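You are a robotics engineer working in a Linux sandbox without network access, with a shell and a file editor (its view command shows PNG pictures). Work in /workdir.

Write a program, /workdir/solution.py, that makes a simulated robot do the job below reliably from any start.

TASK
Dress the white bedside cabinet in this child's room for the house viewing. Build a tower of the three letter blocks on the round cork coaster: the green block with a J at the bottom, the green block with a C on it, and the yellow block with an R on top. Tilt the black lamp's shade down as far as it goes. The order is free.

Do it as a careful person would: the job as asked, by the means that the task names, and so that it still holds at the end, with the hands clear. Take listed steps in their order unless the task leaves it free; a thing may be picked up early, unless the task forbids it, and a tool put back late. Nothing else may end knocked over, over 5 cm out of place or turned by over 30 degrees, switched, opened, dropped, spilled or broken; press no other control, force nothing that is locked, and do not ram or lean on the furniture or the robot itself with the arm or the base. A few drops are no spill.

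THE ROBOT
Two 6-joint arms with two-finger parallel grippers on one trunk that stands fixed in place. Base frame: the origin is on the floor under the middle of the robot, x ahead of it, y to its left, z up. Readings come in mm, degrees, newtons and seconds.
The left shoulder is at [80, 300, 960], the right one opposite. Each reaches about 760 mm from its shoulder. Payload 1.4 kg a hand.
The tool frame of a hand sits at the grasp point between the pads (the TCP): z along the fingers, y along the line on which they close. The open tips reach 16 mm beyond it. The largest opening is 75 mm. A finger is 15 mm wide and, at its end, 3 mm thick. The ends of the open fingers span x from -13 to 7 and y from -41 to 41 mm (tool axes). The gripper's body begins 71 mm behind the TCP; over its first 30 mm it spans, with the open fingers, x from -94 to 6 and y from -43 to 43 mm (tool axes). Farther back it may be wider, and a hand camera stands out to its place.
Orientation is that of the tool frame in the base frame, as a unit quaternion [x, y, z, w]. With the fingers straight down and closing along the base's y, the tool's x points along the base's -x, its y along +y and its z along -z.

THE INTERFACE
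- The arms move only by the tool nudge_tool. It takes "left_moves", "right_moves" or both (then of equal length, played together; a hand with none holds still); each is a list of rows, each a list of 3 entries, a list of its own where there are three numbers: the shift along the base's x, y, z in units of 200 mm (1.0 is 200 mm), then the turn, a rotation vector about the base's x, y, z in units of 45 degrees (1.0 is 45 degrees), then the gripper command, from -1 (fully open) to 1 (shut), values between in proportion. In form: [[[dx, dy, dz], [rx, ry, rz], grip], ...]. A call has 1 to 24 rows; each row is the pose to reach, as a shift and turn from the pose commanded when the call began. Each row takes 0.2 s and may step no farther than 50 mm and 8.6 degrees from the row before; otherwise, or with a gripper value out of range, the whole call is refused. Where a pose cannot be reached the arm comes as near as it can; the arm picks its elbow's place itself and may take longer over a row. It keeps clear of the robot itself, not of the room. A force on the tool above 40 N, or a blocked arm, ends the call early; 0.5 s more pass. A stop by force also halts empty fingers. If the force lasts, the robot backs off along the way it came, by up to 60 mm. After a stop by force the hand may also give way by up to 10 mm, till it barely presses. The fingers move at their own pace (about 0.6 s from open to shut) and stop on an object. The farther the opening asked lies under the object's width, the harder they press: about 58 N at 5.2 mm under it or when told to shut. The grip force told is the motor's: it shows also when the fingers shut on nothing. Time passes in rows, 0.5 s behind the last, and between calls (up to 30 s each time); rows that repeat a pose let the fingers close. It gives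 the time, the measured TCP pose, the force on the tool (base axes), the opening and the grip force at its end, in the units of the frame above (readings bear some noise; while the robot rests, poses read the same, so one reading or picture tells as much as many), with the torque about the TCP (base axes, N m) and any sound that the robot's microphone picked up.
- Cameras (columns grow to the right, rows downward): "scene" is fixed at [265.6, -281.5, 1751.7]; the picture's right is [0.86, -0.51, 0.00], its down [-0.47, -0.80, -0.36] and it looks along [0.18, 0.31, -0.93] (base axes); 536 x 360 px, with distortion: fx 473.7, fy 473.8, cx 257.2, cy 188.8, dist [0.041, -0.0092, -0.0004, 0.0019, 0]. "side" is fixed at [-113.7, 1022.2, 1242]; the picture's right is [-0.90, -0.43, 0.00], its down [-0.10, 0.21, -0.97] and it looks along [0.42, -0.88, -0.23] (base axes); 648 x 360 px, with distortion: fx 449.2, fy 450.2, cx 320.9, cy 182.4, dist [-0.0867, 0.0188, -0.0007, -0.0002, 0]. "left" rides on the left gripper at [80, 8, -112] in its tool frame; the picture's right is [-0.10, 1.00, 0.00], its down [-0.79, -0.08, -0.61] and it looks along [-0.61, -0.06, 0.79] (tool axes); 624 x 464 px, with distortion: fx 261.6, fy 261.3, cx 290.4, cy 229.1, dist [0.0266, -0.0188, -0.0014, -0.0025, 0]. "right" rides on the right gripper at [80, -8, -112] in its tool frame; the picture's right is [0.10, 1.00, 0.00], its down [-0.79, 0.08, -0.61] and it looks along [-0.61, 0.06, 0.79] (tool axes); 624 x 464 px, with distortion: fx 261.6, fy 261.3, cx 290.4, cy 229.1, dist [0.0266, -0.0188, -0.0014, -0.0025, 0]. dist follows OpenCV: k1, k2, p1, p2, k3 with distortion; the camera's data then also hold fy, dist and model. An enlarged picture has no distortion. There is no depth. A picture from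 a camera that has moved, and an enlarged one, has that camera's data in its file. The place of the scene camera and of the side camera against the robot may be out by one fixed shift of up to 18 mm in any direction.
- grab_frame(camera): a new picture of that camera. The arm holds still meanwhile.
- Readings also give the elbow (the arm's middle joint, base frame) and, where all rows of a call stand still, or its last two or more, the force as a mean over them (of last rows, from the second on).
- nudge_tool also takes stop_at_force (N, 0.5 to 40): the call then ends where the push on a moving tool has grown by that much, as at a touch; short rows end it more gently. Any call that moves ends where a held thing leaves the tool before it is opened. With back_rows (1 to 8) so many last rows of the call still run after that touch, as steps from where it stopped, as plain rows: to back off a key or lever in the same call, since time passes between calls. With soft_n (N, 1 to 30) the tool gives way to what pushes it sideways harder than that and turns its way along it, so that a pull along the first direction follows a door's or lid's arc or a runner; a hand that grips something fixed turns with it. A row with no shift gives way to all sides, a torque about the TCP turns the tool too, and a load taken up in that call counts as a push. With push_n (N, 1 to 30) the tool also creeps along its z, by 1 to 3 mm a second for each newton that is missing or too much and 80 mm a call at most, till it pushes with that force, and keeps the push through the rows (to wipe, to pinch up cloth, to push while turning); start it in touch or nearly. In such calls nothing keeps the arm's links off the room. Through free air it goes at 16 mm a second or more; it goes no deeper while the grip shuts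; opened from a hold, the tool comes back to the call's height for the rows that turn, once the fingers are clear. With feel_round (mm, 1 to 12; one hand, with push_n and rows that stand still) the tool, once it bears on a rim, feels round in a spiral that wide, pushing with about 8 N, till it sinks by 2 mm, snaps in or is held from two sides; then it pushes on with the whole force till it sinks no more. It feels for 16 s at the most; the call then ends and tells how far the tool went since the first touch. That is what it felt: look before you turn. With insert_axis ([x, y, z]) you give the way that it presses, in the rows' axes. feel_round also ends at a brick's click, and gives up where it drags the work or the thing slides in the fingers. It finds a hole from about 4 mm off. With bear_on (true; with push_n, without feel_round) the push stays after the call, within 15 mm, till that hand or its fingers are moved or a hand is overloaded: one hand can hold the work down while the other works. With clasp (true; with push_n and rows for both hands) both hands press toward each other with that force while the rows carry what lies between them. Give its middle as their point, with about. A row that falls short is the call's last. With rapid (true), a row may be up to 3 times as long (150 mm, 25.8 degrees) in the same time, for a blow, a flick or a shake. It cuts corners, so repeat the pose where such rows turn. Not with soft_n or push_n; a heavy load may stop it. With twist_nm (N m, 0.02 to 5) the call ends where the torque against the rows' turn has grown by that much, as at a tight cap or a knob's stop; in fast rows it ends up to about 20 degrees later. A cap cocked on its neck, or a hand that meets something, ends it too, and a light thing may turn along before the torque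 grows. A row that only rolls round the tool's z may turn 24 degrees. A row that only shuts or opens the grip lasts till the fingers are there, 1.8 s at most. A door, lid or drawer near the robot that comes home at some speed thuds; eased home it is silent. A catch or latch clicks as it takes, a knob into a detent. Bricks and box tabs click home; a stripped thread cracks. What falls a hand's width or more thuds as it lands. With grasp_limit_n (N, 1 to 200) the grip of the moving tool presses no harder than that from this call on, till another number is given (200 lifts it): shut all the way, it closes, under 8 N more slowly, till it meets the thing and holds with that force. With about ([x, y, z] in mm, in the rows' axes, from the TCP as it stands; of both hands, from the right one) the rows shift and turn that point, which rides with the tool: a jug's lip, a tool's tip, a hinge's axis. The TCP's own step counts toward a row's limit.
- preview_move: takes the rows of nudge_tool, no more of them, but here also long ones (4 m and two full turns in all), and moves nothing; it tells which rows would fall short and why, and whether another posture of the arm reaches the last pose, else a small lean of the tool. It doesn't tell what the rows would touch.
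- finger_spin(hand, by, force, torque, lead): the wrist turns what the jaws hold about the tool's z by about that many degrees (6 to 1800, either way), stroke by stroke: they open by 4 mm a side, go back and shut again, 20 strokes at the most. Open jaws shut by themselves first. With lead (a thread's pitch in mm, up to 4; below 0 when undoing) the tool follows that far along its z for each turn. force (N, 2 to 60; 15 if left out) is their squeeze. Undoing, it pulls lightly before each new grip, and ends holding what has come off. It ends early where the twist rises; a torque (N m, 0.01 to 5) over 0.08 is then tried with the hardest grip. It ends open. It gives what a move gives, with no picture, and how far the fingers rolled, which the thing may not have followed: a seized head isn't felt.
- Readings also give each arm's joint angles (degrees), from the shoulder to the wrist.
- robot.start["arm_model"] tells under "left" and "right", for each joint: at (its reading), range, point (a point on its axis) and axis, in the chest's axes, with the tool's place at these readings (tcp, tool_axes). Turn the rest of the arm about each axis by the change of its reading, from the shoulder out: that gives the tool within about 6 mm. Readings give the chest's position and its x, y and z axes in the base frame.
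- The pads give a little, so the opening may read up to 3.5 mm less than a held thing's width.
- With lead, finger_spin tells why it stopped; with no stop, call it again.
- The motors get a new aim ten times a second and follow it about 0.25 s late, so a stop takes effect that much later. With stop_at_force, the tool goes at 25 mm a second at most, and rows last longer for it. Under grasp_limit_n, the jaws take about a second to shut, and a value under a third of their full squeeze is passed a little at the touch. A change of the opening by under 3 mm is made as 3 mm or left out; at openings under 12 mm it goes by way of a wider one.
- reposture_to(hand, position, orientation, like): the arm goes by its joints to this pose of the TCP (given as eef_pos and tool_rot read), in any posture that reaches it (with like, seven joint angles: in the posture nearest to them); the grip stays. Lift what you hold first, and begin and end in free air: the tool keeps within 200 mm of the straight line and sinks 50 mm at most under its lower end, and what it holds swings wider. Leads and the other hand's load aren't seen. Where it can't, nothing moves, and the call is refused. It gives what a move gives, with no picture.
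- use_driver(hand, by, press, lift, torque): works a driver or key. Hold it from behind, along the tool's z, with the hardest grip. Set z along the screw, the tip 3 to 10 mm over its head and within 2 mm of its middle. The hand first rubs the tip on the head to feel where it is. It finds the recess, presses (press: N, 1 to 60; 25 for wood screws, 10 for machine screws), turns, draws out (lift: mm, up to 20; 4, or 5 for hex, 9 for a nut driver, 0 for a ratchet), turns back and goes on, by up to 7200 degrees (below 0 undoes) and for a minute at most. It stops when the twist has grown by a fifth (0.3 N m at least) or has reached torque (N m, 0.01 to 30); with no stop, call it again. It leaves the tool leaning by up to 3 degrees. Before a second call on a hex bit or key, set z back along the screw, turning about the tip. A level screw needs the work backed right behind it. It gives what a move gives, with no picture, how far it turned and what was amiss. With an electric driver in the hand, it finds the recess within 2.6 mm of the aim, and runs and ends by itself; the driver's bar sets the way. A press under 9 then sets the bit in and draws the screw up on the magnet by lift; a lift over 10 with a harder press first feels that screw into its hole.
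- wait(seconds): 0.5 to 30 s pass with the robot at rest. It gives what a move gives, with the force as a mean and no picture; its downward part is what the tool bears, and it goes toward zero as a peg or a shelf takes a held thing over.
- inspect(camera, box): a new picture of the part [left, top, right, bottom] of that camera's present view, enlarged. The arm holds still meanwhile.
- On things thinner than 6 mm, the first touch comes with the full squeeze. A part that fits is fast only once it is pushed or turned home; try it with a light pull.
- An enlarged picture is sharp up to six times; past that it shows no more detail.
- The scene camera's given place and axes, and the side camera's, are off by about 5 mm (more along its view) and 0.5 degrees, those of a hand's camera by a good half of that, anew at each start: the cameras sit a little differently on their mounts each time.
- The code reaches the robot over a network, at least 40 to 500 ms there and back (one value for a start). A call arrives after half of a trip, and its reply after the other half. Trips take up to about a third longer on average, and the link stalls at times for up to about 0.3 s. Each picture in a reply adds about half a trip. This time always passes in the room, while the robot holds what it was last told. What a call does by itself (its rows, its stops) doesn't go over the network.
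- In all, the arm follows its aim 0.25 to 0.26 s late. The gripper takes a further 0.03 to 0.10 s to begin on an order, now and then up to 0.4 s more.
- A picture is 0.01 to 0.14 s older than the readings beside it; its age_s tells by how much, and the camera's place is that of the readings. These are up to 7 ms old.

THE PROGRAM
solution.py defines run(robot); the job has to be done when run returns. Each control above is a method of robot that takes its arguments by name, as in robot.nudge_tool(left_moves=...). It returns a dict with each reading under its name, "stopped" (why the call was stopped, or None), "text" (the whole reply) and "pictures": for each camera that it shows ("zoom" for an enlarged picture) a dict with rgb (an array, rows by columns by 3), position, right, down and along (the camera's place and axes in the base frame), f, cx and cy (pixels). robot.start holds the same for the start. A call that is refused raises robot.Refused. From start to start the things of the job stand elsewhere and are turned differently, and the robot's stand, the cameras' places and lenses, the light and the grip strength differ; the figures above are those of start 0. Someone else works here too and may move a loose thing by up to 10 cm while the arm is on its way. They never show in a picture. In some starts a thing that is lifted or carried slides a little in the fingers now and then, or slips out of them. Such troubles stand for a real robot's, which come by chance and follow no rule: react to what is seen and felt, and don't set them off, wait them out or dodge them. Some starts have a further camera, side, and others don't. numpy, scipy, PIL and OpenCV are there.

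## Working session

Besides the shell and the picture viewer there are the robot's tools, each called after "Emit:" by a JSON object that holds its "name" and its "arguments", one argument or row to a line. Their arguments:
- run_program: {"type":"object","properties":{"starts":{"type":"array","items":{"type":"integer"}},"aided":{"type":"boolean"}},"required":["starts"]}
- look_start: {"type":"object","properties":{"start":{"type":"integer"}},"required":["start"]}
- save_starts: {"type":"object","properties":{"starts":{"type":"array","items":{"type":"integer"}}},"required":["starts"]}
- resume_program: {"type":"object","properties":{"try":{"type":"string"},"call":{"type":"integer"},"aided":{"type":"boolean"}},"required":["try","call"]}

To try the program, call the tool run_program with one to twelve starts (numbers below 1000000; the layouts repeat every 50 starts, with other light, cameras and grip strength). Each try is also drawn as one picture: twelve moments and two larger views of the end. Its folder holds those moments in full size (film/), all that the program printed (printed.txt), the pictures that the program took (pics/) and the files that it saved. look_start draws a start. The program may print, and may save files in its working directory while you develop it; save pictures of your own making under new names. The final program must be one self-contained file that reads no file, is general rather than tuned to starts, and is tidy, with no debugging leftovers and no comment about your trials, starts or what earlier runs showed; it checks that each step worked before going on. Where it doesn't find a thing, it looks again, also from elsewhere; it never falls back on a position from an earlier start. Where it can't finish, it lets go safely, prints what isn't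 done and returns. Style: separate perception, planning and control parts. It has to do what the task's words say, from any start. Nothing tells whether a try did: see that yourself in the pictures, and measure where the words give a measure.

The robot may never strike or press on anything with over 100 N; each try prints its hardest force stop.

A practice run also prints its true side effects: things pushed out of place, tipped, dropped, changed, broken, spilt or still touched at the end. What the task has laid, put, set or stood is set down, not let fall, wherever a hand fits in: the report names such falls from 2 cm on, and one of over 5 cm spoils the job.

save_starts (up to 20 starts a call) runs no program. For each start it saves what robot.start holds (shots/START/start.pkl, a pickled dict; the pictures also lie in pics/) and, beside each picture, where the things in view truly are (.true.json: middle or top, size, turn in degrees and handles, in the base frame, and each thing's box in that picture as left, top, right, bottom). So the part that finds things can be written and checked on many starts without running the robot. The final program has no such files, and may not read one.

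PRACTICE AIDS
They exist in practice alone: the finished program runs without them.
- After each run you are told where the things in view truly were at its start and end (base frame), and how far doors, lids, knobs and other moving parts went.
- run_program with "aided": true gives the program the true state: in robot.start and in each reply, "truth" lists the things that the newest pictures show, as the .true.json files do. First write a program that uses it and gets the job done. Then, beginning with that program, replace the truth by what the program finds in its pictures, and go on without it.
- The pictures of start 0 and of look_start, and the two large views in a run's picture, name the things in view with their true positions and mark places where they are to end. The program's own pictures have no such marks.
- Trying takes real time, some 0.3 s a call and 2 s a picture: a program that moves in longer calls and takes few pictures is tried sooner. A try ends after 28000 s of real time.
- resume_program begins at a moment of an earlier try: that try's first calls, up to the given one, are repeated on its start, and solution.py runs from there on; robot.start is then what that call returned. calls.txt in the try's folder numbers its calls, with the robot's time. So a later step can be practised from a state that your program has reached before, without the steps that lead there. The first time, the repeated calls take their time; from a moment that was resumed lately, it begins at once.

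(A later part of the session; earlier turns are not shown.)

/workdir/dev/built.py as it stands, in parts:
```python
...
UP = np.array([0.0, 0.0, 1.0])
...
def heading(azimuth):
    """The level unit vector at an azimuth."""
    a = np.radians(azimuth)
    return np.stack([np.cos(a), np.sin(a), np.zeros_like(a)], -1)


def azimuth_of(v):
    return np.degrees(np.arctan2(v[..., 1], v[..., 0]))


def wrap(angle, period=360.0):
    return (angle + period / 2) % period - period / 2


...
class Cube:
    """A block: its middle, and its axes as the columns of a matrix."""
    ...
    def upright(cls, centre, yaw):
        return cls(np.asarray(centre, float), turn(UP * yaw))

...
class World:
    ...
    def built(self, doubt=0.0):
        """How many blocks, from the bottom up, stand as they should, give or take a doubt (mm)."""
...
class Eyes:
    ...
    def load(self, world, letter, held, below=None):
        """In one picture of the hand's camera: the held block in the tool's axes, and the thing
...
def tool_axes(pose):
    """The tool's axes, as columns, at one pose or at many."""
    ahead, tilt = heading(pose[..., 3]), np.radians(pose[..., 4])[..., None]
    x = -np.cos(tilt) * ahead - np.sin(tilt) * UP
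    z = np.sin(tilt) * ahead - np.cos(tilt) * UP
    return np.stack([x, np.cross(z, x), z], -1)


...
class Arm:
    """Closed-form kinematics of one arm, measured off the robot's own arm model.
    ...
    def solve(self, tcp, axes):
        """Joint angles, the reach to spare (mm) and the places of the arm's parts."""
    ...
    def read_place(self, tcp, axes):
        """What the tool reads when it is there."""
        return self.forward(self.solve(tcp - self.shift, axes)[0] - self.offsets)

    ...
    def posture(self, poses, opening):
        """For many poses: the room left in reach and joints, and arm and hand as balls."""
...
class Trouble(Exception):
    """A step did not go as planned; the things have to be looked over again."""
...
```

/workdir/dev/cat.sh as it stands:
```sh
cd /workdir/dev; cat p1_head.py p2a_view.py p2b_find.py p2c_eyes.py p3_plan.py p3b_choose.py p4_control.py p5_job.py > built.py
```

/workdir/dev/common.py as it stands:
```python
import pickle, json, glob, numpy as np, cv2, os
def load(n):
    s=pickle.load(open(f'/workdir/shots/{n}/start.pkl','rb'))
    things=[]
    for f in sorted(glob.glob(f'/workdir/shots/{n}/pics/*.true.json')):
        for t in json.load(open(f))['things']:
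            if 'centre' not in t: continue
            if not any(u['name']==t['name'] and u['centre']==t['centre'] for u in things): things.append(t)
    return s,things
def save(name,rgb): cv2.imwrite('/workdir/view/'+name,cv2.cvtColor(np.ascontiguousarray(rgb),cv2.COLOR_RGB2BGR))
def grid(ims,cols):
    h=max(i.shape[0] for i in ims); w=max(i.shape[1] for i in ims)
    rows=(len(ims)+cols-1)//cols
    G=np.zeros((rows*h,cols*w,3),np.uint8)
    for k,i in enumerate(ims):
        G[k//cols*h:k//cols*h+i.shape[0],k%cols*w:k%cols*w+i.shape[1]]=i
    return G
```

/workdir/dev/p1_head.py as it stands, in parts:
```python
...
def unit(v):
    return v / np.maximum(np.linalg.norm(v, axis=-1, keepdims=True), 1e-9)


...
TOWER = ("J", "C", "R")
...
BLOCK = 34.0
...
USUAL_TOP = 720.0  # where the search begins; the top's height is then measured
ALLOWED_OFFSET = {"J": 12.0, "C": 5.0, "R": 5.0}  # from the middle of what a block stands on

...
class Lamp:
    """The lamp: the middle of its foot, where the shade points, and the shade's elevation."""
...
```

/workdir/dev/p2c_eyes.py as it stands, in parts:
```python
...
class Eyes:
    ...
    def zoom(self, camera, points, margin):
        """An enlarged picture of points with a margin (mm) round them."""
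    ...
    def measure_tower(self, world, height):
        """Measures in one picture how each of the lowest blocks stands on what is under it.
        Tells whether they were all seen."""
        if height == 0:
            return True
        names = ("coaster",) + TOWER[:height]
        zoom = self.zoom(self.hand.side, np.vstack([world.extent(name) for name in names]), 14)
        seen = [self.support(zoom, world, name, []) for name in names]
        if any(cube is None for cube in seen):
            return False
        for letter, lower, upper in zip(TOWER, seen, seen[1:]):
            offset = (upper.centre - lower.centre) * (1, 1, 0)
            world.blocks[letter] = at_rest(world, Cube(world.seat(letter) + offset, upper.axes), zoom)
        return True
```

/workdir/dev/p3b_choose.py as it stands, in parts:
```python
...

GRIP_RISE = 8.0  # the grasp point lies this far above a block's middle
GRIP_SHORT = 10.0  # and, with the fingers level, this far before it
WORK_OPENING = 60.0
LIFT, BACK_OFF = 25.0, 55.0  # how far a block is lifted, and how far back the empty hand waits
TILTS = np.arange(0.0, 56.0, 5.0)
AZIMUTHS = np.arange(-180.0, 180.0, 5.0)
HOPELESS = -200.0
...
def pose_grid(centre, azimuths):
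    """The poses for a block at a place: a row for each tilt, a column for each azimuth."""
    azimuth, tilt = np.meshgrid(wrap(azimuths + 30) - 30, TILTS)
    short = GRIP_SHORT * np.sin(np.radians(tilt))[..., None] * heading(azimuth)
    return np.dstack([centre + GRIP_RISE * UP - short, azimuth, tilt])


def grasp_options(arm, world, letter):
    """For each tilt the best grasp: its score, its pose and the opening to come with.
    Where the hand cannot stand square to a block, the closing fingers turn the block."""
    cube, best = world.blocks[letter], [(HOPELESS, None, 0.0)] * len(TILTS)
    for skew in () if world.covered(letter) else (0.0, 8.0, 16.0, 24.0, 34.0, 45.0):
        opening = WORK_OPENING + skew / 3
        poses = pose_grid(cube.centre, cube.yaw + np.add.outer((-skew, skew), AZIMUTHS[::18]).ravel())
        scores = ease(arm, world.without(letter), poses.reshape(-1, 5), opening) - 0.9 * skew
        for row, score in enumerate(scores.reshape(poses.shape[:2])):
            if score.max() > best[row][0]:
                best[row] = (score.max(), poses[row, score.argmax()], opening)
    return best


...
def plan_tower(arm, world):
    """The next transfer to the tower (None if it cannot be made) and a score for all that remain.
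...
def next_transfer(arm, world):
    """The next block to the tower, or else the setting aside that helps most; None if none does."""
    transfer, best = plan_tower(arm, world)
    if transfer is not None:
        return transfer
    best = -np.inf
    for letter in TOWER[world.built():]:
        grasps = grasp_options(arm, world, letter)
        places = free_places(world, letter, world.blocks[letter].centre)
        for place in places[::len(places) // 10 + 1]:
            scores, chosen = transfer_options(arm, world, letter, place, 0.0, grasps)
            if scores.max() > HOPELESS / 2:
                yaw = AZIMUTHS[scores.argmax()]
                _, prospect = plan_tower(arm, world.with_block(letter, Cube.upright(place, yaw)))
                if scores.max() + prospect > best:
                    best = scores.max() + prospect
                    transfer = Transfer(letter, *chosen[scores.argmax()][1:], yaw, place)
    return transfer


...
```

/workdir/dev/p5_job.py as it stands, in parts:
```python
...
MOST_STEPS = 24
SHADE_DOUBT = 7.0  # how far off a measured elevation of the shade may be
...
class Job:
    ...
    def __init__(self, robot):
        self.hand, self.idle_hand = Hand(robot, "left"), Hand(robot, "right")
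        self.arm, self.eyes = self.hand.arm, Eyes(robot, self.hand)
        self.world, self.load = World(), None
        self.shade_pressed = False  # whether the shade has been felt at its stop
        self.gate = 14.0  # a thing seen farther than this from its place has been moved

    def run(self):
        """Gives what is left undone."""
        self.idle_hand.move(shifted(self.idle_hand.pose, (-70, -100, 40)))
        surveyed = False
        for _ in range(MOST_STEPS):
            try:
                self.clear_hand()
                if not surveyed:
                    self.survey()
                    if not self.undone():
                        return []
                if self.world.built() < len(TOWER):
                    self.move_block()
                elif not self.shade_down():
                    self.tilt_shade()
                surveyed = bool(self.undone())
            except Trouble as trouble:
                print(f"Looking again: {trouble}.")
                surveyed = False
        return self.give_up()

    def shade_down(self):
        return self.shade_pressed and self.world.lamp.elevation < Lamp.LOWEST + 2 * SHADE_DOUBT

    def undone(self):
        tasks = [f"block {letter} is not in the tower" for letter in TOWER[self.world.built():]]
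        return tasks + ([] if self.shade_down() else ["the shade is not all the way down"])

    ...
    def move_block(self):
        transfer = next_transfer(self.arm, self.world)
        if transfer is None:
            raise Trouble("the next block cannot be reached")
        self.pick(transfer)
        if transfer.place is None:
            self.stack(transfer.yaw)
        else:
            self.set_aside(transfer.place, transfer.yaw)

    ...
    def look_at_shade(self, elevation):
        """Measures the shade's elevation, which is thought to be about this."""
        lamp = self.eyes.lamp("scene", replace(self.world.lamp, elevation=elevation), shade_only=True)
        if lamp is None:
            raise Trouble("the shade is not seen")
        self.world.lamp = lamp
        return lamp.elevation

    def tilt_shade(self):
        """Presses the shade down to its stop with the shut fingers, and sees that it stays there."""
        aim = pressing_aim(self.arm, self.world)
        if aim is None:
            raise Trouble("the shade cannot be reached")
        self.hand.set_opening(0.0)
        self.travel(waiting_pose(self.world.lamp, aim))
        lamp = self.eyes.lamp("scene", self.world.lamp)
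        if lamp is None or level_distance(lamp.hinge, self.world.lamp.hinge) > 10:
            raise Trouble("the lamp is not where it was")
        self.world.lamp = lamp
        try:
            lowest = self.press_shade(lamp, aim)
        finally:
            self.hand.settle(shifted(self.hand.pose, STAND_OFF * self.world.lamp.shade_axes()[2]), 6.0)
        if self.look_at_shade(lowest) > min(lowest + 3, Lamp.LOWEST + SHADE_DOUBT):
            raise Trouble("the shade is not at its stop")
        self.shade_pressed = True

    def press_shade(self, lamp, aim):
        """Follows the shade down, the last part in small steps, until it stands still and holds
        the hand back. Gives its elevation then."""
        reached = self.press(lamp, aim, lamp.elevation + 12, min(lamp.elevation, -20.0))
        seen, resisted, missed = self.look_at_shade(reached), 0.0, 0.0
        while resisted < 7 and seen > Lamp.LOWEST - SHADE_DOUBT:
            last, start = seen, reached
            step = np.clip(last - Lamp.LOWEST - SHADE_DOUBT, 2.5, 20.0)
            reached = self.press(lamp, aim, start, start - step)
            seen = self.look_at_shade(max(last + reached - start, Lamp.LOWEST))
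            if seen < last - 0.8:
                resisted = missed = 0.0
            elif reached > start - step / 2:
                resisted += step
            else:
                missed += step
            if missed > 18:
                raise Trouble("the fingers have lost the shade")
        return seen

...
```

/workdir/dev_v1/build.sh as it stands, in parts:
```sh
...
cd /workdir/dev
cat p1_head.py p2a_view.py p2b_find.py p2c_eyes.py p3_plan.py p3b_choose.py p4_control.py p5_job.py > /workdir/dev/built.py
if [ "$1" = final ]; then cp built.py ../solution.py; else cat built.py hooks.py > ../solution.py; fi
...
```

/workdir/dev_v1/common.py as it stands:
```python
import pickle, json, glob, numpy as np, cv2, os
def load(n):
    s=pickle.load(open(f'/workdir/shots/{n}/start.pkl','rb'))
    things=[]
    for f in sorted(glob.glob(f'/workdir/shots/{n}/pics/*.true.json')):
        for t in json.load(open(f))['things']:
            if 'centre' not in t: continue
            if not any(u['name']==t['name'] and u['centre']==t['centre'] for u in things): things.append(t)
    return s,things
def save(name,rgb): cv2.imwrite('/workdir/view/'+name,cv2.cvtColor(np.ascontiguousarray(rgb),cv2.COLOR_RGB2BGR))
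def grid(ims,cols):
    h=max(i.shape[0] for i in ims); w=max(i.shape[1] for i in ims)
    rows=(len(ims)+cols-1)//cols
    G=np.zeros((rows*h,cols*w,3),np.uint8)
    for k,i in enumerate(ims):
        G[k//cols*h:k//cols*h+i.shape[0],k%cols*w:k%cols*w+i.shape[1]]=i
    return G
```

```bash
cd /workdir/runs; grep -E "tower|search" 013_start3/out.txt | head -8 | cut -c1-330; sed -n '/TRANSFER.*letter=.C/,/TRANSFER.*letter=.R/p' 013_start3/out.txt | grep -E "move|held|TRANS|STACK|LET|tower|open " | cut -c1-150 | head -50; echo; grep -E "tower" 013_start8/out.txt | cut -c1-200;
```

```text
[  8     8s]   search scene top 722.92 co [478.1 -28.8 728.9] {J: Cube([372.  161.5 739.9] yaw 17.2 lean 0.0), C: Cube([585.2 203.1 739.9] yaw -22.9 lean 0.0), R: Cube([355.9 -55.3 739.9] yaw 7.1 lean 0.0)} Lamp([ 502.6 -198.6  722.9] az 99.6 el 6.9)
[ 10     8s]   tower True () ()
[ 37    56s]   tower True ([-0.6  1.8  0. ]) (35.66)
[ 83   126s]   tower True ([-0.2  0.8  0. ], [0.2 1.1 0. ]) (35.55, 37.00)
[109   169s]   tower True ([-0.5  1.1  0. ], [0.2 1.  0. ], [-1.   1.2  0. ]) (35.67, 37.01, 37.66)
[147   219s]   search scene top 722.92 co [478.1 -28.8 728.9] {R: Cube([476.8 -25.4 813.9] yaw 37.7 lean 0.0)} Lamp([ 503.4 -199.4  722.9] az 99.2 el -57.7)
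[152   219s]   search left top 722.92 co [478.1 -28.8 728.9] {R: Cube([476.8 -25.4 813.9] yaw 37.7 lean 0.0), C: Cube([478.1 -27.6 779.9] yaw 36.7 lean 0.0), J: Cube([477.9 -28.8 745.9] yaw 36.0 lean 0.0)} Lamp([ 503.4 -199.4  722.9] az 99.2 el -57.7)
[153   219s]   tower True ([-0.7  1.9  0. ], [ 1.1 -0.4  0. ], [-2.6  5.2  0. ]) (35.27, 36.46, 37.82)
[ 37    56s] TRANSFER Transfer(letter='C', grasp=array([578.2, 206.1, 747.9, -22.9,  50. ]), opening=60.0, yaw=np.float64(-54.3400055160072), place=No
[ 38    58s]     open 60.00 60.00
[ 39    62s]     move [539.4 222.4 783.3 -22.9  50. ] err [ 0.8 -1.   9.3 -0.8  1. ] F [-3.2 -0.2  1.8]
[ 40    63s]     move [539.4 222.4 783.3 -22.9  50. ] err [ 0.8  0.1 -0.5 -0.2  0.2] F [-3.7 -0.1  2.2]
[ 42    66s]     move [558.4 214.4 765.9 -22.9  50. ] err [ 0.3  2.9  0.7  0.2 -0.1] F [-3.7  1.   1.7]
[ 43    68s]     move [558.4 214.4 765.9 -22.9  50. ] err [ 0.3  0.7  0.8  0.3 -0.1] F [-1.3  1.5  1.8]
[ 45    71s]     move [578.2 206.1 747.9 -22.9  50. ] err [ 0.3  0.1 -0.3 -0.3  0. ] F [-3.4  1.4  1.9]
[ 47    73s]     open 0.00 33.10
[ 48    75s]     move [578.4 205.4 772.5 -23.2  50. ] err [ -4.    0.1 -12.7  -0.   -1.3] F [ 2.5 -0.3 -2.2]
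[ 49    77s]     move [578.4 205.4 772.5 -23.2  50. ] err [-1.3 -0.2 -2.  -0.  -0.4] F [ 1.1 -0.5 -3.2]
[ 50    77s]    held ([ 1.1  1.4 11. ], [-0.1  0.1  0.1]) open 33.10 rel None F [ 1.1 -0.5 -3.2]
[ 50    77s] STACK
[ 51    82s]     move [471.9 -21.5 812.9 -54.3  50.1] err [ 0.1  3.4 -2.2  0.6  0.1] F [ 0.8  0.1 -2.8]
[ 52    82s]    held ([ 5.6  1.1 13.5], [ 1.1  4.  -0.4]) open 32.90 rel [-2.   2.2 51.1] F [ 0.8  0.1 -2.8]
[ 53    84s]     move [472.1 -21.4 817.6 -53.7  54.1] err [ 2.5 -3.   2.4 -0.5 -0.1] F [ 2.5 -2.2 -2.2]
[ 54    84s]    held ([ 6.   0.5 14.1], [1.6 2.6 1.2]) open 32.90 rel [ 0.9 -5.2 61.9] F [ 2.5 -2.2 -2.2]
[ 55    87s]     move [472.1 -20.4 800.  -53.7  56.7] err [ 2.7 -2.5 12.5 -0.4  1. ] F [-0.3  0.5  2.7]
[ 56    89s]     move [472.1 -20.4 800.  -53.7  56.7] err [-0.6  1.3 -0.8 -0.3 -0.1] F [-0.6  0.7  2.2]
[ 57    90s]     move [472.1 -20.4 800.  -53.7  56.7] err [ 0.5 -0.2 -0.3 -0.2  0.6] F [-0.6 -0.3  1.7]
[ 58    92s]     move [472.1 -20.4 800.  -53.7  56.7] err [-1.5  1.  -2.5  0.1 -0.3] F [-1.2  0.7  0. ]
[ 59    92s]    held ([ 6.3  0.6 14.6], [-0.3  2.  -0.2]) open 32.90 rel [-1.   0.9 39.6] F [-1.2  0.7  0. ]
[ 60    94s]     move [471.4 -20.1 818.2 -52.   58.7] err [ 0.3  1.8 -8.  -0.2 -1. ] F [ 4.2 -1.  -2.2]
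[ 61    96s]     move [471.4 -20.1 818.2 -52.   58.7] err [-0.1 -0.2 -0.2  0.3 -0.2] F [ 3.2 -1.2 -2.5]
[ 62    96s]    held ([ 6.9  0.9 14.8], [-0.9  1.9 -0.4]) open 32.90 rel [ 0.3  0.4 58.1] F [ 3.2 -1.2 -2.5]
[ 63    98s]     move [471.  -20.  800.4 -52.   60.5] err [ 1.9 -1.9  9.7 -0.   0.7] F [-0.4  1.1  2.6]
[ 64   100s]     move [471.  -20.  800.4 -52.   60.5] err [-0.2  0.2  1.5  0.2  0.6] F [0.5 0.5 2. ]
[ 65   102s]     move [471.  -20.  800.4 -52.   60.5] err [-1.6  1.7 -3.   0.  -0.2] F [-4.9  2.5  2.7]
[ 66   103s]     move [471.  -20.  800.4 -52.   60.5] err [-0.9  0.8 -2.4 -0.  -0.5] F [-1.9  1.2  0. ]
[ 67   103s]    held ([ 7.2  1.  14.9], [-0.4  1.5 -0.2]) open 32.90 rel [-1.8 -0.8 39.7] F [-1.9  1.2  0. ]
[ 68   106s]     move [470.7 -19.8 792.  -52.   62. ] err [ 2.3 -3.1  4.3 -0.2  0.4] F [-0.8 -0.6  1.8]
[ 69   106s]    held ([ 7.3  0.8 15. ], [0.7 0.6 0.3]) open 32.90 rel [ 2.  -4.1 38.1] F [-0.8 -0.6  1.8]
[ 70   108s]     move [470.9 -19.5 818.5 -52.8  62.6] err [-1.3  0.9 -9.8 -0.3 -0.4] F [ 2.2 -1.8 -2.3]
[ 71   110s]     move [470.9 -19.5 818.5 -52.8  62.6] err [-1.9  1.2 -2.  -0.2 -0.7] F [ 1.3 -1.2 -3.6]
[ 72   110s]    held ([ 7.7  0.9 15. ], [-0.4  0.7 -0.1]) open 32.90 rel [-3.   1.2 56.3] F [ 1.3 -1.2 -3.6]
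[ 73   112s]     move [470.8 -19.6 800.7 -52.8  63.3] err [ 0.9 -1.   9.2 -0.3  0.3] F [-1.1  0.   1.4]
[ 74   114s]     move [470.8 -19.6 800.7 -52.8  63.3] err [ 2.2 -1.1  2.5  0.1  0.8] F [ 0.4 -0.6  2.3]
[ 75   115s]     move [470.8 -19.6 800.7 -52.8  63.3] err [ 1.   0.4  0.4 -0.1  0.6] F [-2.   0.8  0.9]
[ 76   117s]     move [470.8 -19.6 800.7 -52.8  63.3] err [-1.7  1.  -2.7 -0.  -0.5] F [-1.4 -0.1  0.3]
[ 77   117s]    held ([ 7.7  1.1 15.1], [-0.3  0.5 -0.2]) open 32.90 rel [-0.8  1.5 39.6] F [-1.4 -0.1  0.3]
[ 78   119s]     move [470.5 -19.5 792.2 -52.8  63.8] err [ 0.9  0.3  1.  -0.  -0.1] F [-0.8  1.5  3.7]
[ 79   119s]    held ([ 7.6  1.  15.2], [ 0.2 -0.   0.1]) open 32.90 rel [ 0.2  0.6 34.5] F [-0.8  1.5  3.7]
[ 79   119s] LET_GO
[ 80   122s]     open 60.00 60.00
[ 81   125s]     move [441.1  20.4 818.  -52.7  63.7] err [ -1.2   0.8 -10.6   0.4  -1.2] F [ 1.6 -1.6 -1.3]
[ 82   126s]     move [441.1  20.4 818.  -52.7  63.7] err [ 0.9 -1.1  2.7 -0.2  0.4] F [ 1.8 -1.4 -2.5]
[ 83   126s]   tower True ([-0.2  0.8  0. ], [0.2 1.1 0. ]) (35.55, 37.00)
[ 83   126s] TRANSFER Transfer(letter='R', grasp=array([355. , -47.7, 747.9, -82.9,  50. ]), opening=60.0, yaw=np.float64(-52.997407469311845), place=

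[ 10     7s]   tower True () ()
[ 40    49s]   tower True ([ 0.6 -1.7 -0. ]) (-30.07)
[ 58    60s]   tower True ([ 0.8 -2.2  0. ]) (-30.14)
[ 87   105s]   tower True ([ 0.9 -2.5  0. ], [2.7 1.5 0. ]) (-30.15, -29.79)
[128   163s]   tower True ([ 0.4 -2.   0. ], [4.  0.5 0. ], [0.4 1.3 0. ]) (-30.12, -29.97, -29.40)
[166   204s]   tower True ([-0.5 -0.3  0. ], [ 5.6 -1.7  0. ], [-0.5  2.7  0. ]) (-29.66, -29.95, -29.87)
[225   295s]   tower True ([ 1.1 -3.2  0. ], [ 1.7 -1.2  0. ]) (-30.27, -29.79)
[251   331s]   tower True ([ 0.4 -2.9  0. ], [ 1.5 -1.6  0. ], [ 0.8 -2.   0. ]) (-29.86, -29.94, -29.78)
[281   358s]   tower True ([ 0.2 -2.2  0. ], [ 1.2 -0.7  0. ], [ 0.9 -2.2  0. ]) (-29.74, -29.19, -30.20)
[315   390s]   tower True ([ 0.3 -2.3  0. ], [ 1.8 -1.6  0. ], [ 0.9 -2.3  0. ]) (-29.60, -29.37, -30.43)
The tower stands and the shade is down.
```

```bash
cd /workdir/dev; ./cat.sh 2>/dev/null || bash cat.sh; cat > s7.py <<'E'
from common import *
exec(open('/workdir/dev/built.py').read())
np.set_printoptions(precision=1,suppress=True,linewidth=200)
M,start=pickle.load(open(f'/workdir/runs/013_start16/moves.pkl','rb')); arm=Arm(start,'left')
C=Cube.upright([713.9,99.7,755.],-29.6)
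for cal in ([0.3,0.4,-2.2,-3.2,-0.7,-0.9,-32.9,10.1,16.],[0.1,0.2,0.,-5.1,0.,-0.8,-29.,10.,24.8],[0,0,0,0,0,0,-9,4,18]):
  arm.offsets,arm.shift=np.array(cal[:6]),np.array(cal[6:])
  for az in (-29.6,-10,10,15):
    for tilt in (55,60,65):
        p=np.append(C.centre+8*UP-10*np.sin(np.radians(tilt))*heading(az),(az,tilt))
        a,sp,_=arm.solve(p[:3]-arm.shift,tool_axes(p)); print(az,tilt,a,round(sp,1),arm.posture(p[None],60)[0],end=' | ')
    print()
print(arm.upper,arm.fore,arm.link,arm.limits)
E
python s7.py; grep -E "cal=" ../runs/013_start16/out.txt | head -12 | cut -c1-150
```

```text
-29.6 55 [-14.6  94.2   0.   31.8 -12.3   8.8] -7.6 [-14.6] | -29.6 60 [-14.3  87.8  16.9  16.2 -13.2   7.8] 5.6 [-1.4] | -29.6 65 [-14.   83.9  29.2   2.8 -14.1   6.7] 16.7 [9.7] | 
-10 55 [-18.4  94.3   0.   31.    6.9  -4.9] -4.9 [-11.9] | -10 60 [-18.6  86.   20.8  13.5   7.4  -4.3] 8.5 [1.5] | -10 65 [-18.7  82.7  31.8   0.8   7.9  -3.7] 19.7 [12.7] | 
10 55 [-22.1  93.7   0.   35.9  25.8 -19.8] -22.3 [-29.3] | 10 60 [-22.7  95.4   0.   29.   27.9 -17.8] -9.8 [-16.8] | 10 65 [-23.2  94.7   5.6  18.8  29.8 -15.5] 0.6 [-6.4] | 
15 55 [-22.9  93.4   0.   38.2  30.2 -24. ] -29.8 [-36.8] | 15 60 [-23.5  95.1   0.   31.3  32.7 -21.7] -17.7 [-24.7] | 15 65 [-24.2  97.1   0.   23.9  34.9 -19. ] -7.5 [-14.5] | 
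-29.6 55 [-14.7  95.2   0.   30.8 -12.2   8.7] -4.6 [-11.6] | -29.6 60 [-14.4  87.   20.7  13.2 -13.2   7.8] 8.4 [1.4] | -29.6 65 [-14.1  83.9  31.3   0.6 -14.    6.7] 19.1 [12.1] | 
-10 55 [-18.5  95.3   0.   30.    7.   -4.9] -1.9 [-8.9] | -10 60 [-18.7  85.5  23.9  10.9   7.5  -4.4] 11.2 [4.2] | -10 65 [-18.9  82.9  33.6  -1.3   8.   -3.8] 22.0 [15.] | 
10 55 [-22.2  94.6   0.   35.   25.9 -19.9] -19.3 [-26.3] | 10 60 [-22.8  96.4   0.   28.1  28.  -17.9] -7.1 [-14.1] | 10 65 [-23.4  92.4  12.3  14.4  29.9 -15.5] 3.0 [-4.] | 
15 55 [-23.   94.4   0.   37.3  30.3 -24.1] -26.8 [-33.8] | 15 60 [-23.7  96.1   0.   30.4  32.8 -21.8] -15.0 [-22.] | 15 65 [-24.3  98.1   0.   23.   35.  -19.1] -5.2 [-12.2] | 
-29.6 55 [-14.6  80.3  29.3  16.3 -12.3   8.8] 16.8 [9.8] | -29.6 60 [-14.3  77.4  39.2   4.3 -13.2   7.8] 29.9 [22.9] | -29.6 65 [-14.   76.4  45.9  -6.4 -14.1   6.7] 40.8 [33.8] | 
-10 55 [-18.6  79.3  31.6  14.4   7.   -5. ] 19.5 [12.5] | -10 60 [-18.8  76.7  41.    2.6   7.6  -4.4] 32.7 [25.7] | -10 65 [-18.9  75.7  47.5  -8.    8.1  -3.8] 43.7 [36.7] | 
10 55 [-22.4  89.2   9.8  30.6  26.  -20. ] 1.9 [-5.1] | 10 60 [-23.   82.8  26.9  14.9  28.2 -18. ] 14.2 [7.2] | 10 65 [-23.6  80.7  35.4   3.1  30.1 -15.7] 24.4 [17.4] | 
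15 55 [-23.2  93.8   0.   37.9  30.5 -24.3] -5.7 [-12.7] | 15 60 [-23.9  86.9  17.8  21.9  33.  -22. ] 6.2 [-0.8] | 15 65 [-24.6  83.6  28.8   8.8  35.3 -19.3] 16.2 [9.2] | 
263.9910036345936 252.23677368694678 74.05976127036118 [[-173.   148. ]
 [ -88.   118. ]
 [ -11.8  161.2]
 [ -74.2  101.8]
 [ -88.    88. ]
 [-118.   118. ]]
[  9     7s]     cal= [ 0.2 -0.9 -1.9 -2.8 -0.1 -0.9] [-24.    0.8   9.3] pose [346.3 327.5 960.5 -33.8  45.7]
[ 13    16s]     cal= [ 0.4 -0.5  0.7 -5.5 -0.5 -0.9] [-25.6   4.3  21.3] pose [492.2 216.2 811.8  -3.6  30.1]
[ 15    17s]     cal= [ 0.4 -0.5  0.6 -5.4 -0.5 -1. ] [-26.2   4.3  20.9] pose [500.7 212.5 816.2  -3.2  30.2]
[ 19    22s]     cal= [ 0.2 -0.3  0.7 -5.7 -0.3 -1. ] [-26.4   4.   22.9] pose [516.8 208.7 785.7  -3.3  30.1]
[ 22    26s]     cal= [ 0.1 -0.2  0.9 -6.  -0.3 -1. ] [-26.2   4.3  24.6] pose [530.8 209.6 762.7  -3.4  29.9]
[ 29    35s]     cal= [ 0.5  0.3 -1.8 -3.4 -0.8 -0.6] [-31.6   8.3  16.6] pose [578.   79.9 790.4 -25.6  29.7]
[ 34    40s]     cal= [ 0.3  0.4 -2.2 -3.2 -0.7 -0.9] [-32.9  10.1  16. ] pose [580.4  71.8 775.5 -25.   30.3]
[ 36    42s]     cal= [ 0.1  0.4 -2.2 -3.2 -0.7 -1. ] [-33.1  10.7  16. ] pose [580.7  71.7 770.7 -25.2  30.4]
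[ 38    44s]     cal= [ 0.1  0.5 -2.4 -3.1 -0.6 -1. ] [-33.7  11.2  15.4] pose [580.7  71.8 769.4 -25.2  30.4]
[ 48    60s]     cal= [ 0.9  0.3 -0.2 -5.1 -0.2 -0.6] [-30.1   1.6  23.9] pose [537.  -10.1 795.5 -54.5  54.9]
[ 50    62s]     cal= [ 0.7  0.2 -0.1 -5.  -0.4 -0.4] [-28.9   3.5  24.3] pose [546.7 -27.1 778.1 -55.4  55.1]
[ 52    65s]     cal= [ 0.7  0.2 -0.2 -4.9 -0.6 -0.3] [-29.1   4.7  23.5] pose [560.4 -47.3 763.5 -55.4  55.4]
```

```bash
cd /workdir/dev; cat > s8.py <<'E'
from common import *
import re,sys
exec(open('/workdir/dev/built.py').read())
np.set_printoptions(precision=1,suppress=True,linewidth=200)
s,T=load(0); arm=Arm(s,'left'); R=[]
for n in range(50):
    s,T=load(n); B=[t for t in T if t['name']=='letter block']; best=[]
    for b in B:
        c=np.array(b['centre']); o=[]
        for az in b['yaw']+np.arange(0,360,90):
            p=np.append(c+8*UP-8.2*heading(az),(wrap(az),55)); o.append((arm.solve(p[:3],tool_axes(p))[1],wrap(az)))
        az=azimuth_of(c-arm.pillar); p=np.append(c+8*UP-8.2*heading(az),(az,55))
        best.append((max(o)[0],arm.solve(p[:3],tool_axes(p))[1]))
    R.append((*min(best),n))
print([(n,round(float(a)),round(float(b))) for a,b,n in sorted(R,key=lambda r:r[1])[:24]])
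nums=lambda s:[float(x) for x in re.findall(r'-?\d+\.?\d*',s)]
for d in sorted(glob.glob('/workdir/runs/01[23]_*')):
    n=int(d.split('start')[1]); s,T=load(n); L=open(d+'/out.txt').read().split('\n')
    co=np.array(nums([l for l in L if 'search scene' in l][0].split(' co ')[1])[:3]); tc=np.array([t for t in T if t['name']=='coaster'][0]['centre']); tc[2]=726
    cal=nums([l for l in L if 'cal=' in l][3].split('cal=')[1]); arm.offsets,arm.shift=np.array(cal[:6]),np.array(cal[6:9])
    c=np.array([700,110,737.]); az=-17; p=np.append(c+8*UP-8.2*heading(az),(az,55)); nominal=arm.solve(p[:3],tool_axes(p))[1]
    w=p[:3]+co-tc; rt,ra=arm.read_place(w,tool_axes(p))
    print(n,'cam',co-tc,'pitch',round(sum(cal[1:4]),1),'read-true',rt-p[:3],'spare',round(nominal,1),'->',round(arm.solve(rt,ra)[1],1))
E
python s8.py
```

```text
[(16, 16, 21), (36, -19, 23), (13, 15, 34), (12, -8, 43), (46, 55, 55), (19, 51, 60), (34, 21, 63), (38, 17, 68), (14, 55, 69), (30, 68, 69), (25, 70, 76), (33, 32, 77), (28, 83, 83), (21, 78, 91), (27, 66, 92), (45, 83, 99), (15, 63, 103), (23, 77, 106), (40, 63, 106), (10, 108, 112), (31, 110, 113), (4, 82, 121), (39, 102, 123), (43, 73, 124)]
13 cam [-5.5 -8.  20.5] pitch 2.0 read-true [-2.2 -3.4 10.2] spare 46.5 -> 54.0
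15 cam [-5.9  9.2 13.3] pitch 2.2 read-true [ 1.3 -4.9  7. ] spare 46.5 -> 50.4
23 cam [-7.9  0.5 25. ] pitch -3.5 read-true [-5.7 -3.7 -7.9] spare 46.5 -> 40.4
33 cam [ -0.1 -13.1  17.5] pitch 4.1 read-true [-5.8 -1.1 16.9] spare 46.5 -> 64.1
36 cam [-0.8 -2.5 12.6] pitch 1.7 read-true [-0.6 -5.8  2.9] spare 46.5 -> 50.2
39 cam [-2.7 -2.1 18.9] pitch -4.6 read-true [  1.5   2.4 -16.8] spare 46.5 -> 31.0
4 cam [  0.6 -17.7  11.3] pitch -4.5 read-true [  5.5   2.8 -17.8] spare 46.5 -> 27.6
40 cam [ 7.8 -1.9 10.7] pitch 3.1 read-true [-3.7 -6.4 12.6] spare 46.5 -> 57.6
10 cam [ 6.5 -0.2 21.9] pitch 0.9 read-true [-6.6 -4.   0.2] spare 46.5 -> 53.8
11 cam [0.6 3.4 8.9] pitch -0.9 read-true [-2.9  3.9 -3.7] spare 46.5 -> 47.6
16 cam [-7.1  3.9 18. ] pitch -5.3 read-true [  4.    3.6 -19.7] spare 46.5 -> 26.6
17 cam [ 3.  13.2 22.6] pitch 0.7 read-true [-7.6  2.3  2.3] spare 46.5 -> 56.5
2 cam [-4.6 -6.5  9.5] pitch 1.3 read-true [-3.9  1.7  9.5] spare 46.5 -> 55.0
3 cam [-9.9 -6.8  2.9] pitch 1.4 read-true [-12.8   6.3   5.4] spare 46.5 -> 64.8
39 cam [-2.7 -2.1 18.8] pitch -4.5 read-true [  2.4   3.6 -15.9] spare 46.5 -> 30.9
5 cam [ 7.3  8.4 11.6] pitch 2.1 read-true [  0.7 -11.5   4.6] spare 46.5 -> 48.6
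6 cam [ 3.9 -9.9 20.9] pitch 2.5 read-true [-3.6 -2.4 13.8] spare 46.5 -> 57.2
7 cam [-3.9  0.  12.1] pitch 0.0 read-true [-11.1   0.9   4.7] spare 46.5 -> 57.7
8 cam [ 9.7  5.8 20.5] pitch -0.6 read-true [-6.4 -1.9  2.1] spare 46.5 -> 50.4
9 cam [ 4.4  0.5 13.2] pitch 2.8 read-true [-6.5 -4.  13. ] spare 46.5 -> 60.2
```

```bash
cd /workdir/dev; python - <<'E'
def sub(f,a,b,c=1):
    s=open(f).read(); assert s.count(a)>=1,(f,a); open(f,'w').write(s.replace(a,b,c))
# grips
sub('p3b_choose.py','''GRIP_RISE = 8.0  # the grasp point lies this far above a block's middle
GRIP_SHORT = 10.0  # and, with the fingers level, this far before it
''','''# The ways to hold a block: the hand's tilt, how far the grasp point lies above the block's
# middle and short of it, and a cost. The shallow ones are for blocks at the end of the reach.
GRIPS = np.array([(tilt, 8.0, 0.15 * tilt, 0.0) for tilt in range(0, 56, 5)]
                 + [(56.0, 9.0, 14.0, 3.0), (57.0, 10.0, 18.0, 6.0), (58.5, 12.0, 22.0, 10.0)])
''')
sub('p3b_choose.py','TILTS = np.arange(0.0, 56.0, 5.0)\n','')
sub('p3b_choose.py','''    """The poses for a block at a place: a row for each tilt, a column for each azimuth."""
    azimuth, tilt = np.meshgrid(wrap(azimuths + 30) - 30, TILTS)
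    short = GRIP_SHORT * np.sin(np.radians(tilt))[..., None] * heading(azimuth)
    return np.dstack([centre + GRIP_RISE * UP - short, azimuth, tilt])
''','''    """The poses for a block at a place: a row for each grip, a column for each azimuth."""
    azimuth, tilt = np.meshgrid(wrap(azimuths + 30) - 30, GRIPS[:, 0])
    rise, short = GRIPS.T[1:3, :, None, None]
    return np.dstack([centre + rise * UP - short * heading(azimuth), azimuth, tilt])
''')
sub('p3b_choose.py','For each tilt the best grasp','For each grip the best grasp')
sub('p3b_choose.py','* len(TILTS)','* len(GRIPS)')
sub('p3b_choose.py','enumerate(scores.reshape(poses.shape[:2])):','enumerate(scores.reshape(poses.shape[:2]) - GRIPS[:, 3:]):')
sub('p3b_choose.py','''    transfer, best = plan_tower(arm, world)
''','''    transfer, outlook = plan_tower(arm, world)
''')
sub('p3b_choose.py','if scores.max() + prospect > best:','if prospect > outlook - HOPELESS / 2 and scores.max() + prospect > best:')
# tower measure
sub('p2c_eyes.py','''            offset = (upper.centre - lower.centre) * (1, 1, 0)
''','''            offset = upper.centre - lower.centre - BLOCK * (0.5 if letter == TOWER[0] else 1.0) * UP
            sight = unit(upper.centre - zoom.position)
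            offset = offset - sight * offset[2] / min(sight[2], -0.3)
''')
sub('p1_head.py','{"J": 12.0, "C": 5.0, "R": 5.0}','{"J": 12.0, "C": 6.5, "R": 6.5}')
# job loop
sub('p5_job.py','''        for _ in range(MOST_STEPS):
            try:''','''        for step in range(MOST_STEPS):
            try:''')
sub('p5_job.py','''                if self.world.built() < len(TOWER):
                    self.move_block()
                elif not self.shade_down():
                    self.tilt_shade()
''','''                if self.world.built() < len(TOWER) and self.dead_ends < 3 and step < MOST_STEPS - 4:
                    self.move_block()
                elif not self.shade_down():
                    self.tilt_shade()
                elif self.undone():
                    break
''')
sub('p5_job.py','''        if transfer is None:
            raise Trouble("the next block''','''        if transfer is None:
            self.dead_ends += 1
            raise Trouble("the next block''')
sub('p5_job.py','''        self.gate = 14.0''','''        self.dead_ends = 0  # how often no way was found to go on with the tower
        self.gate = 14.0''')
# shade
sub('p5_job.py','''        """Measures the shade's elevation, which is thought to be about this."""
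        lamp = self.eyes.lamp("scene", replace(self.world.lamp, elevation=elevation), shade_only=True)
        if lamp is None:
            raise Trouble("the shade is not seen")
        self.world.lamp = lamp
        return lamp.elevation
''','''        """Measures the shade's elevation; while it is not seen, the expected one stands in."""
        expected = replace(self.world.lamp, elevation=elevation)
        self.world.lamp = self.eyes.lamp("scene", expected, shade_only=True) or expected
        return self.world.lamp.elevation
''')
sub('p5_job.py','''        if self.look_at_shade(lowest) > min(lowest + 3, Lamp.LOWEST + SHADE_DOUBT):
            raise''','''        lamp = self.eyes.lamp("scene", self.world.lamp)
        if lamp is None or lamp.elevation > min(lowest + 4, Lamp.LOWEST + SHADE_DOUBT):
            raise''')
sub('p5_job.py','''        while resisted < 7 and seen > Lamp.LOWEST - SHADE_DOUBT:''','''        while seen > Lamp.LOWEST - SHADE_DOUBT and resisted < np.clip(seen - Lamp.LOWEST, 3.5, 7.0):''')
sub('p5_job.py','SHADE_DOUBT, 2.5, 20.0)','SHADE_DOUBT, 2.0, 20.0)')
sub('p5_job.py','if seen < last - 0.8:','if seen < last - 0.6:')
E
./build.sh dev; python t2.py > /tmp/t2_after2.txt 2>&1; grep -E "t5[6-9]|STUCK|\*|X|e -|e  [0-4]|e-" /tmp/t2_after2.txt | cut -c1-200
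```

```text
1768 ../solution.py
12 J  t35 sk -0 a -16> -30 l0 e 10/ 10 p11 | C  t56 sk -8 a  22> -30 l0 e  6/  9 p22 | R  t40 sk -0 a -10> -30 l0 e  9/  9 p12 |  [-62.  84.] 2 2.0
15 J  t25 sk  0 a   1> -15 l0 e 10/ 10 p11 | C  t56 sk  0 a -60> -15 l0 e  5/  9 p22 | R  t40 sk  0 a -11> -15 l0 e  9/  9 p22 |  [-62.  84.] 2 1.8
33 J  t25 sk -0 a -46> -25 l0 e  9/ 10 p11 | C  t56 sk  0 a -55> -25 l0 e  4/  9 p22 | R  t25 sk  0 a -34> -25 l0 e 10/ 10 p12 |  [-82.  84.] 2 1.9
40 J  t25 sk  0 a -31> -30 l0 e 10/ 10 p11 | C  t40 sk -8 a  14> -30 l0 e  1/  9 p12 | R  t25 sk  0 a   8> -30 l0 e  9/ 10 p23 |  [-82.  84.] 2 2.0
```

```bash
cd /workdir; rm -rf runs/012*; rm -rf runs/*/pics
```

```text
(no output)
```

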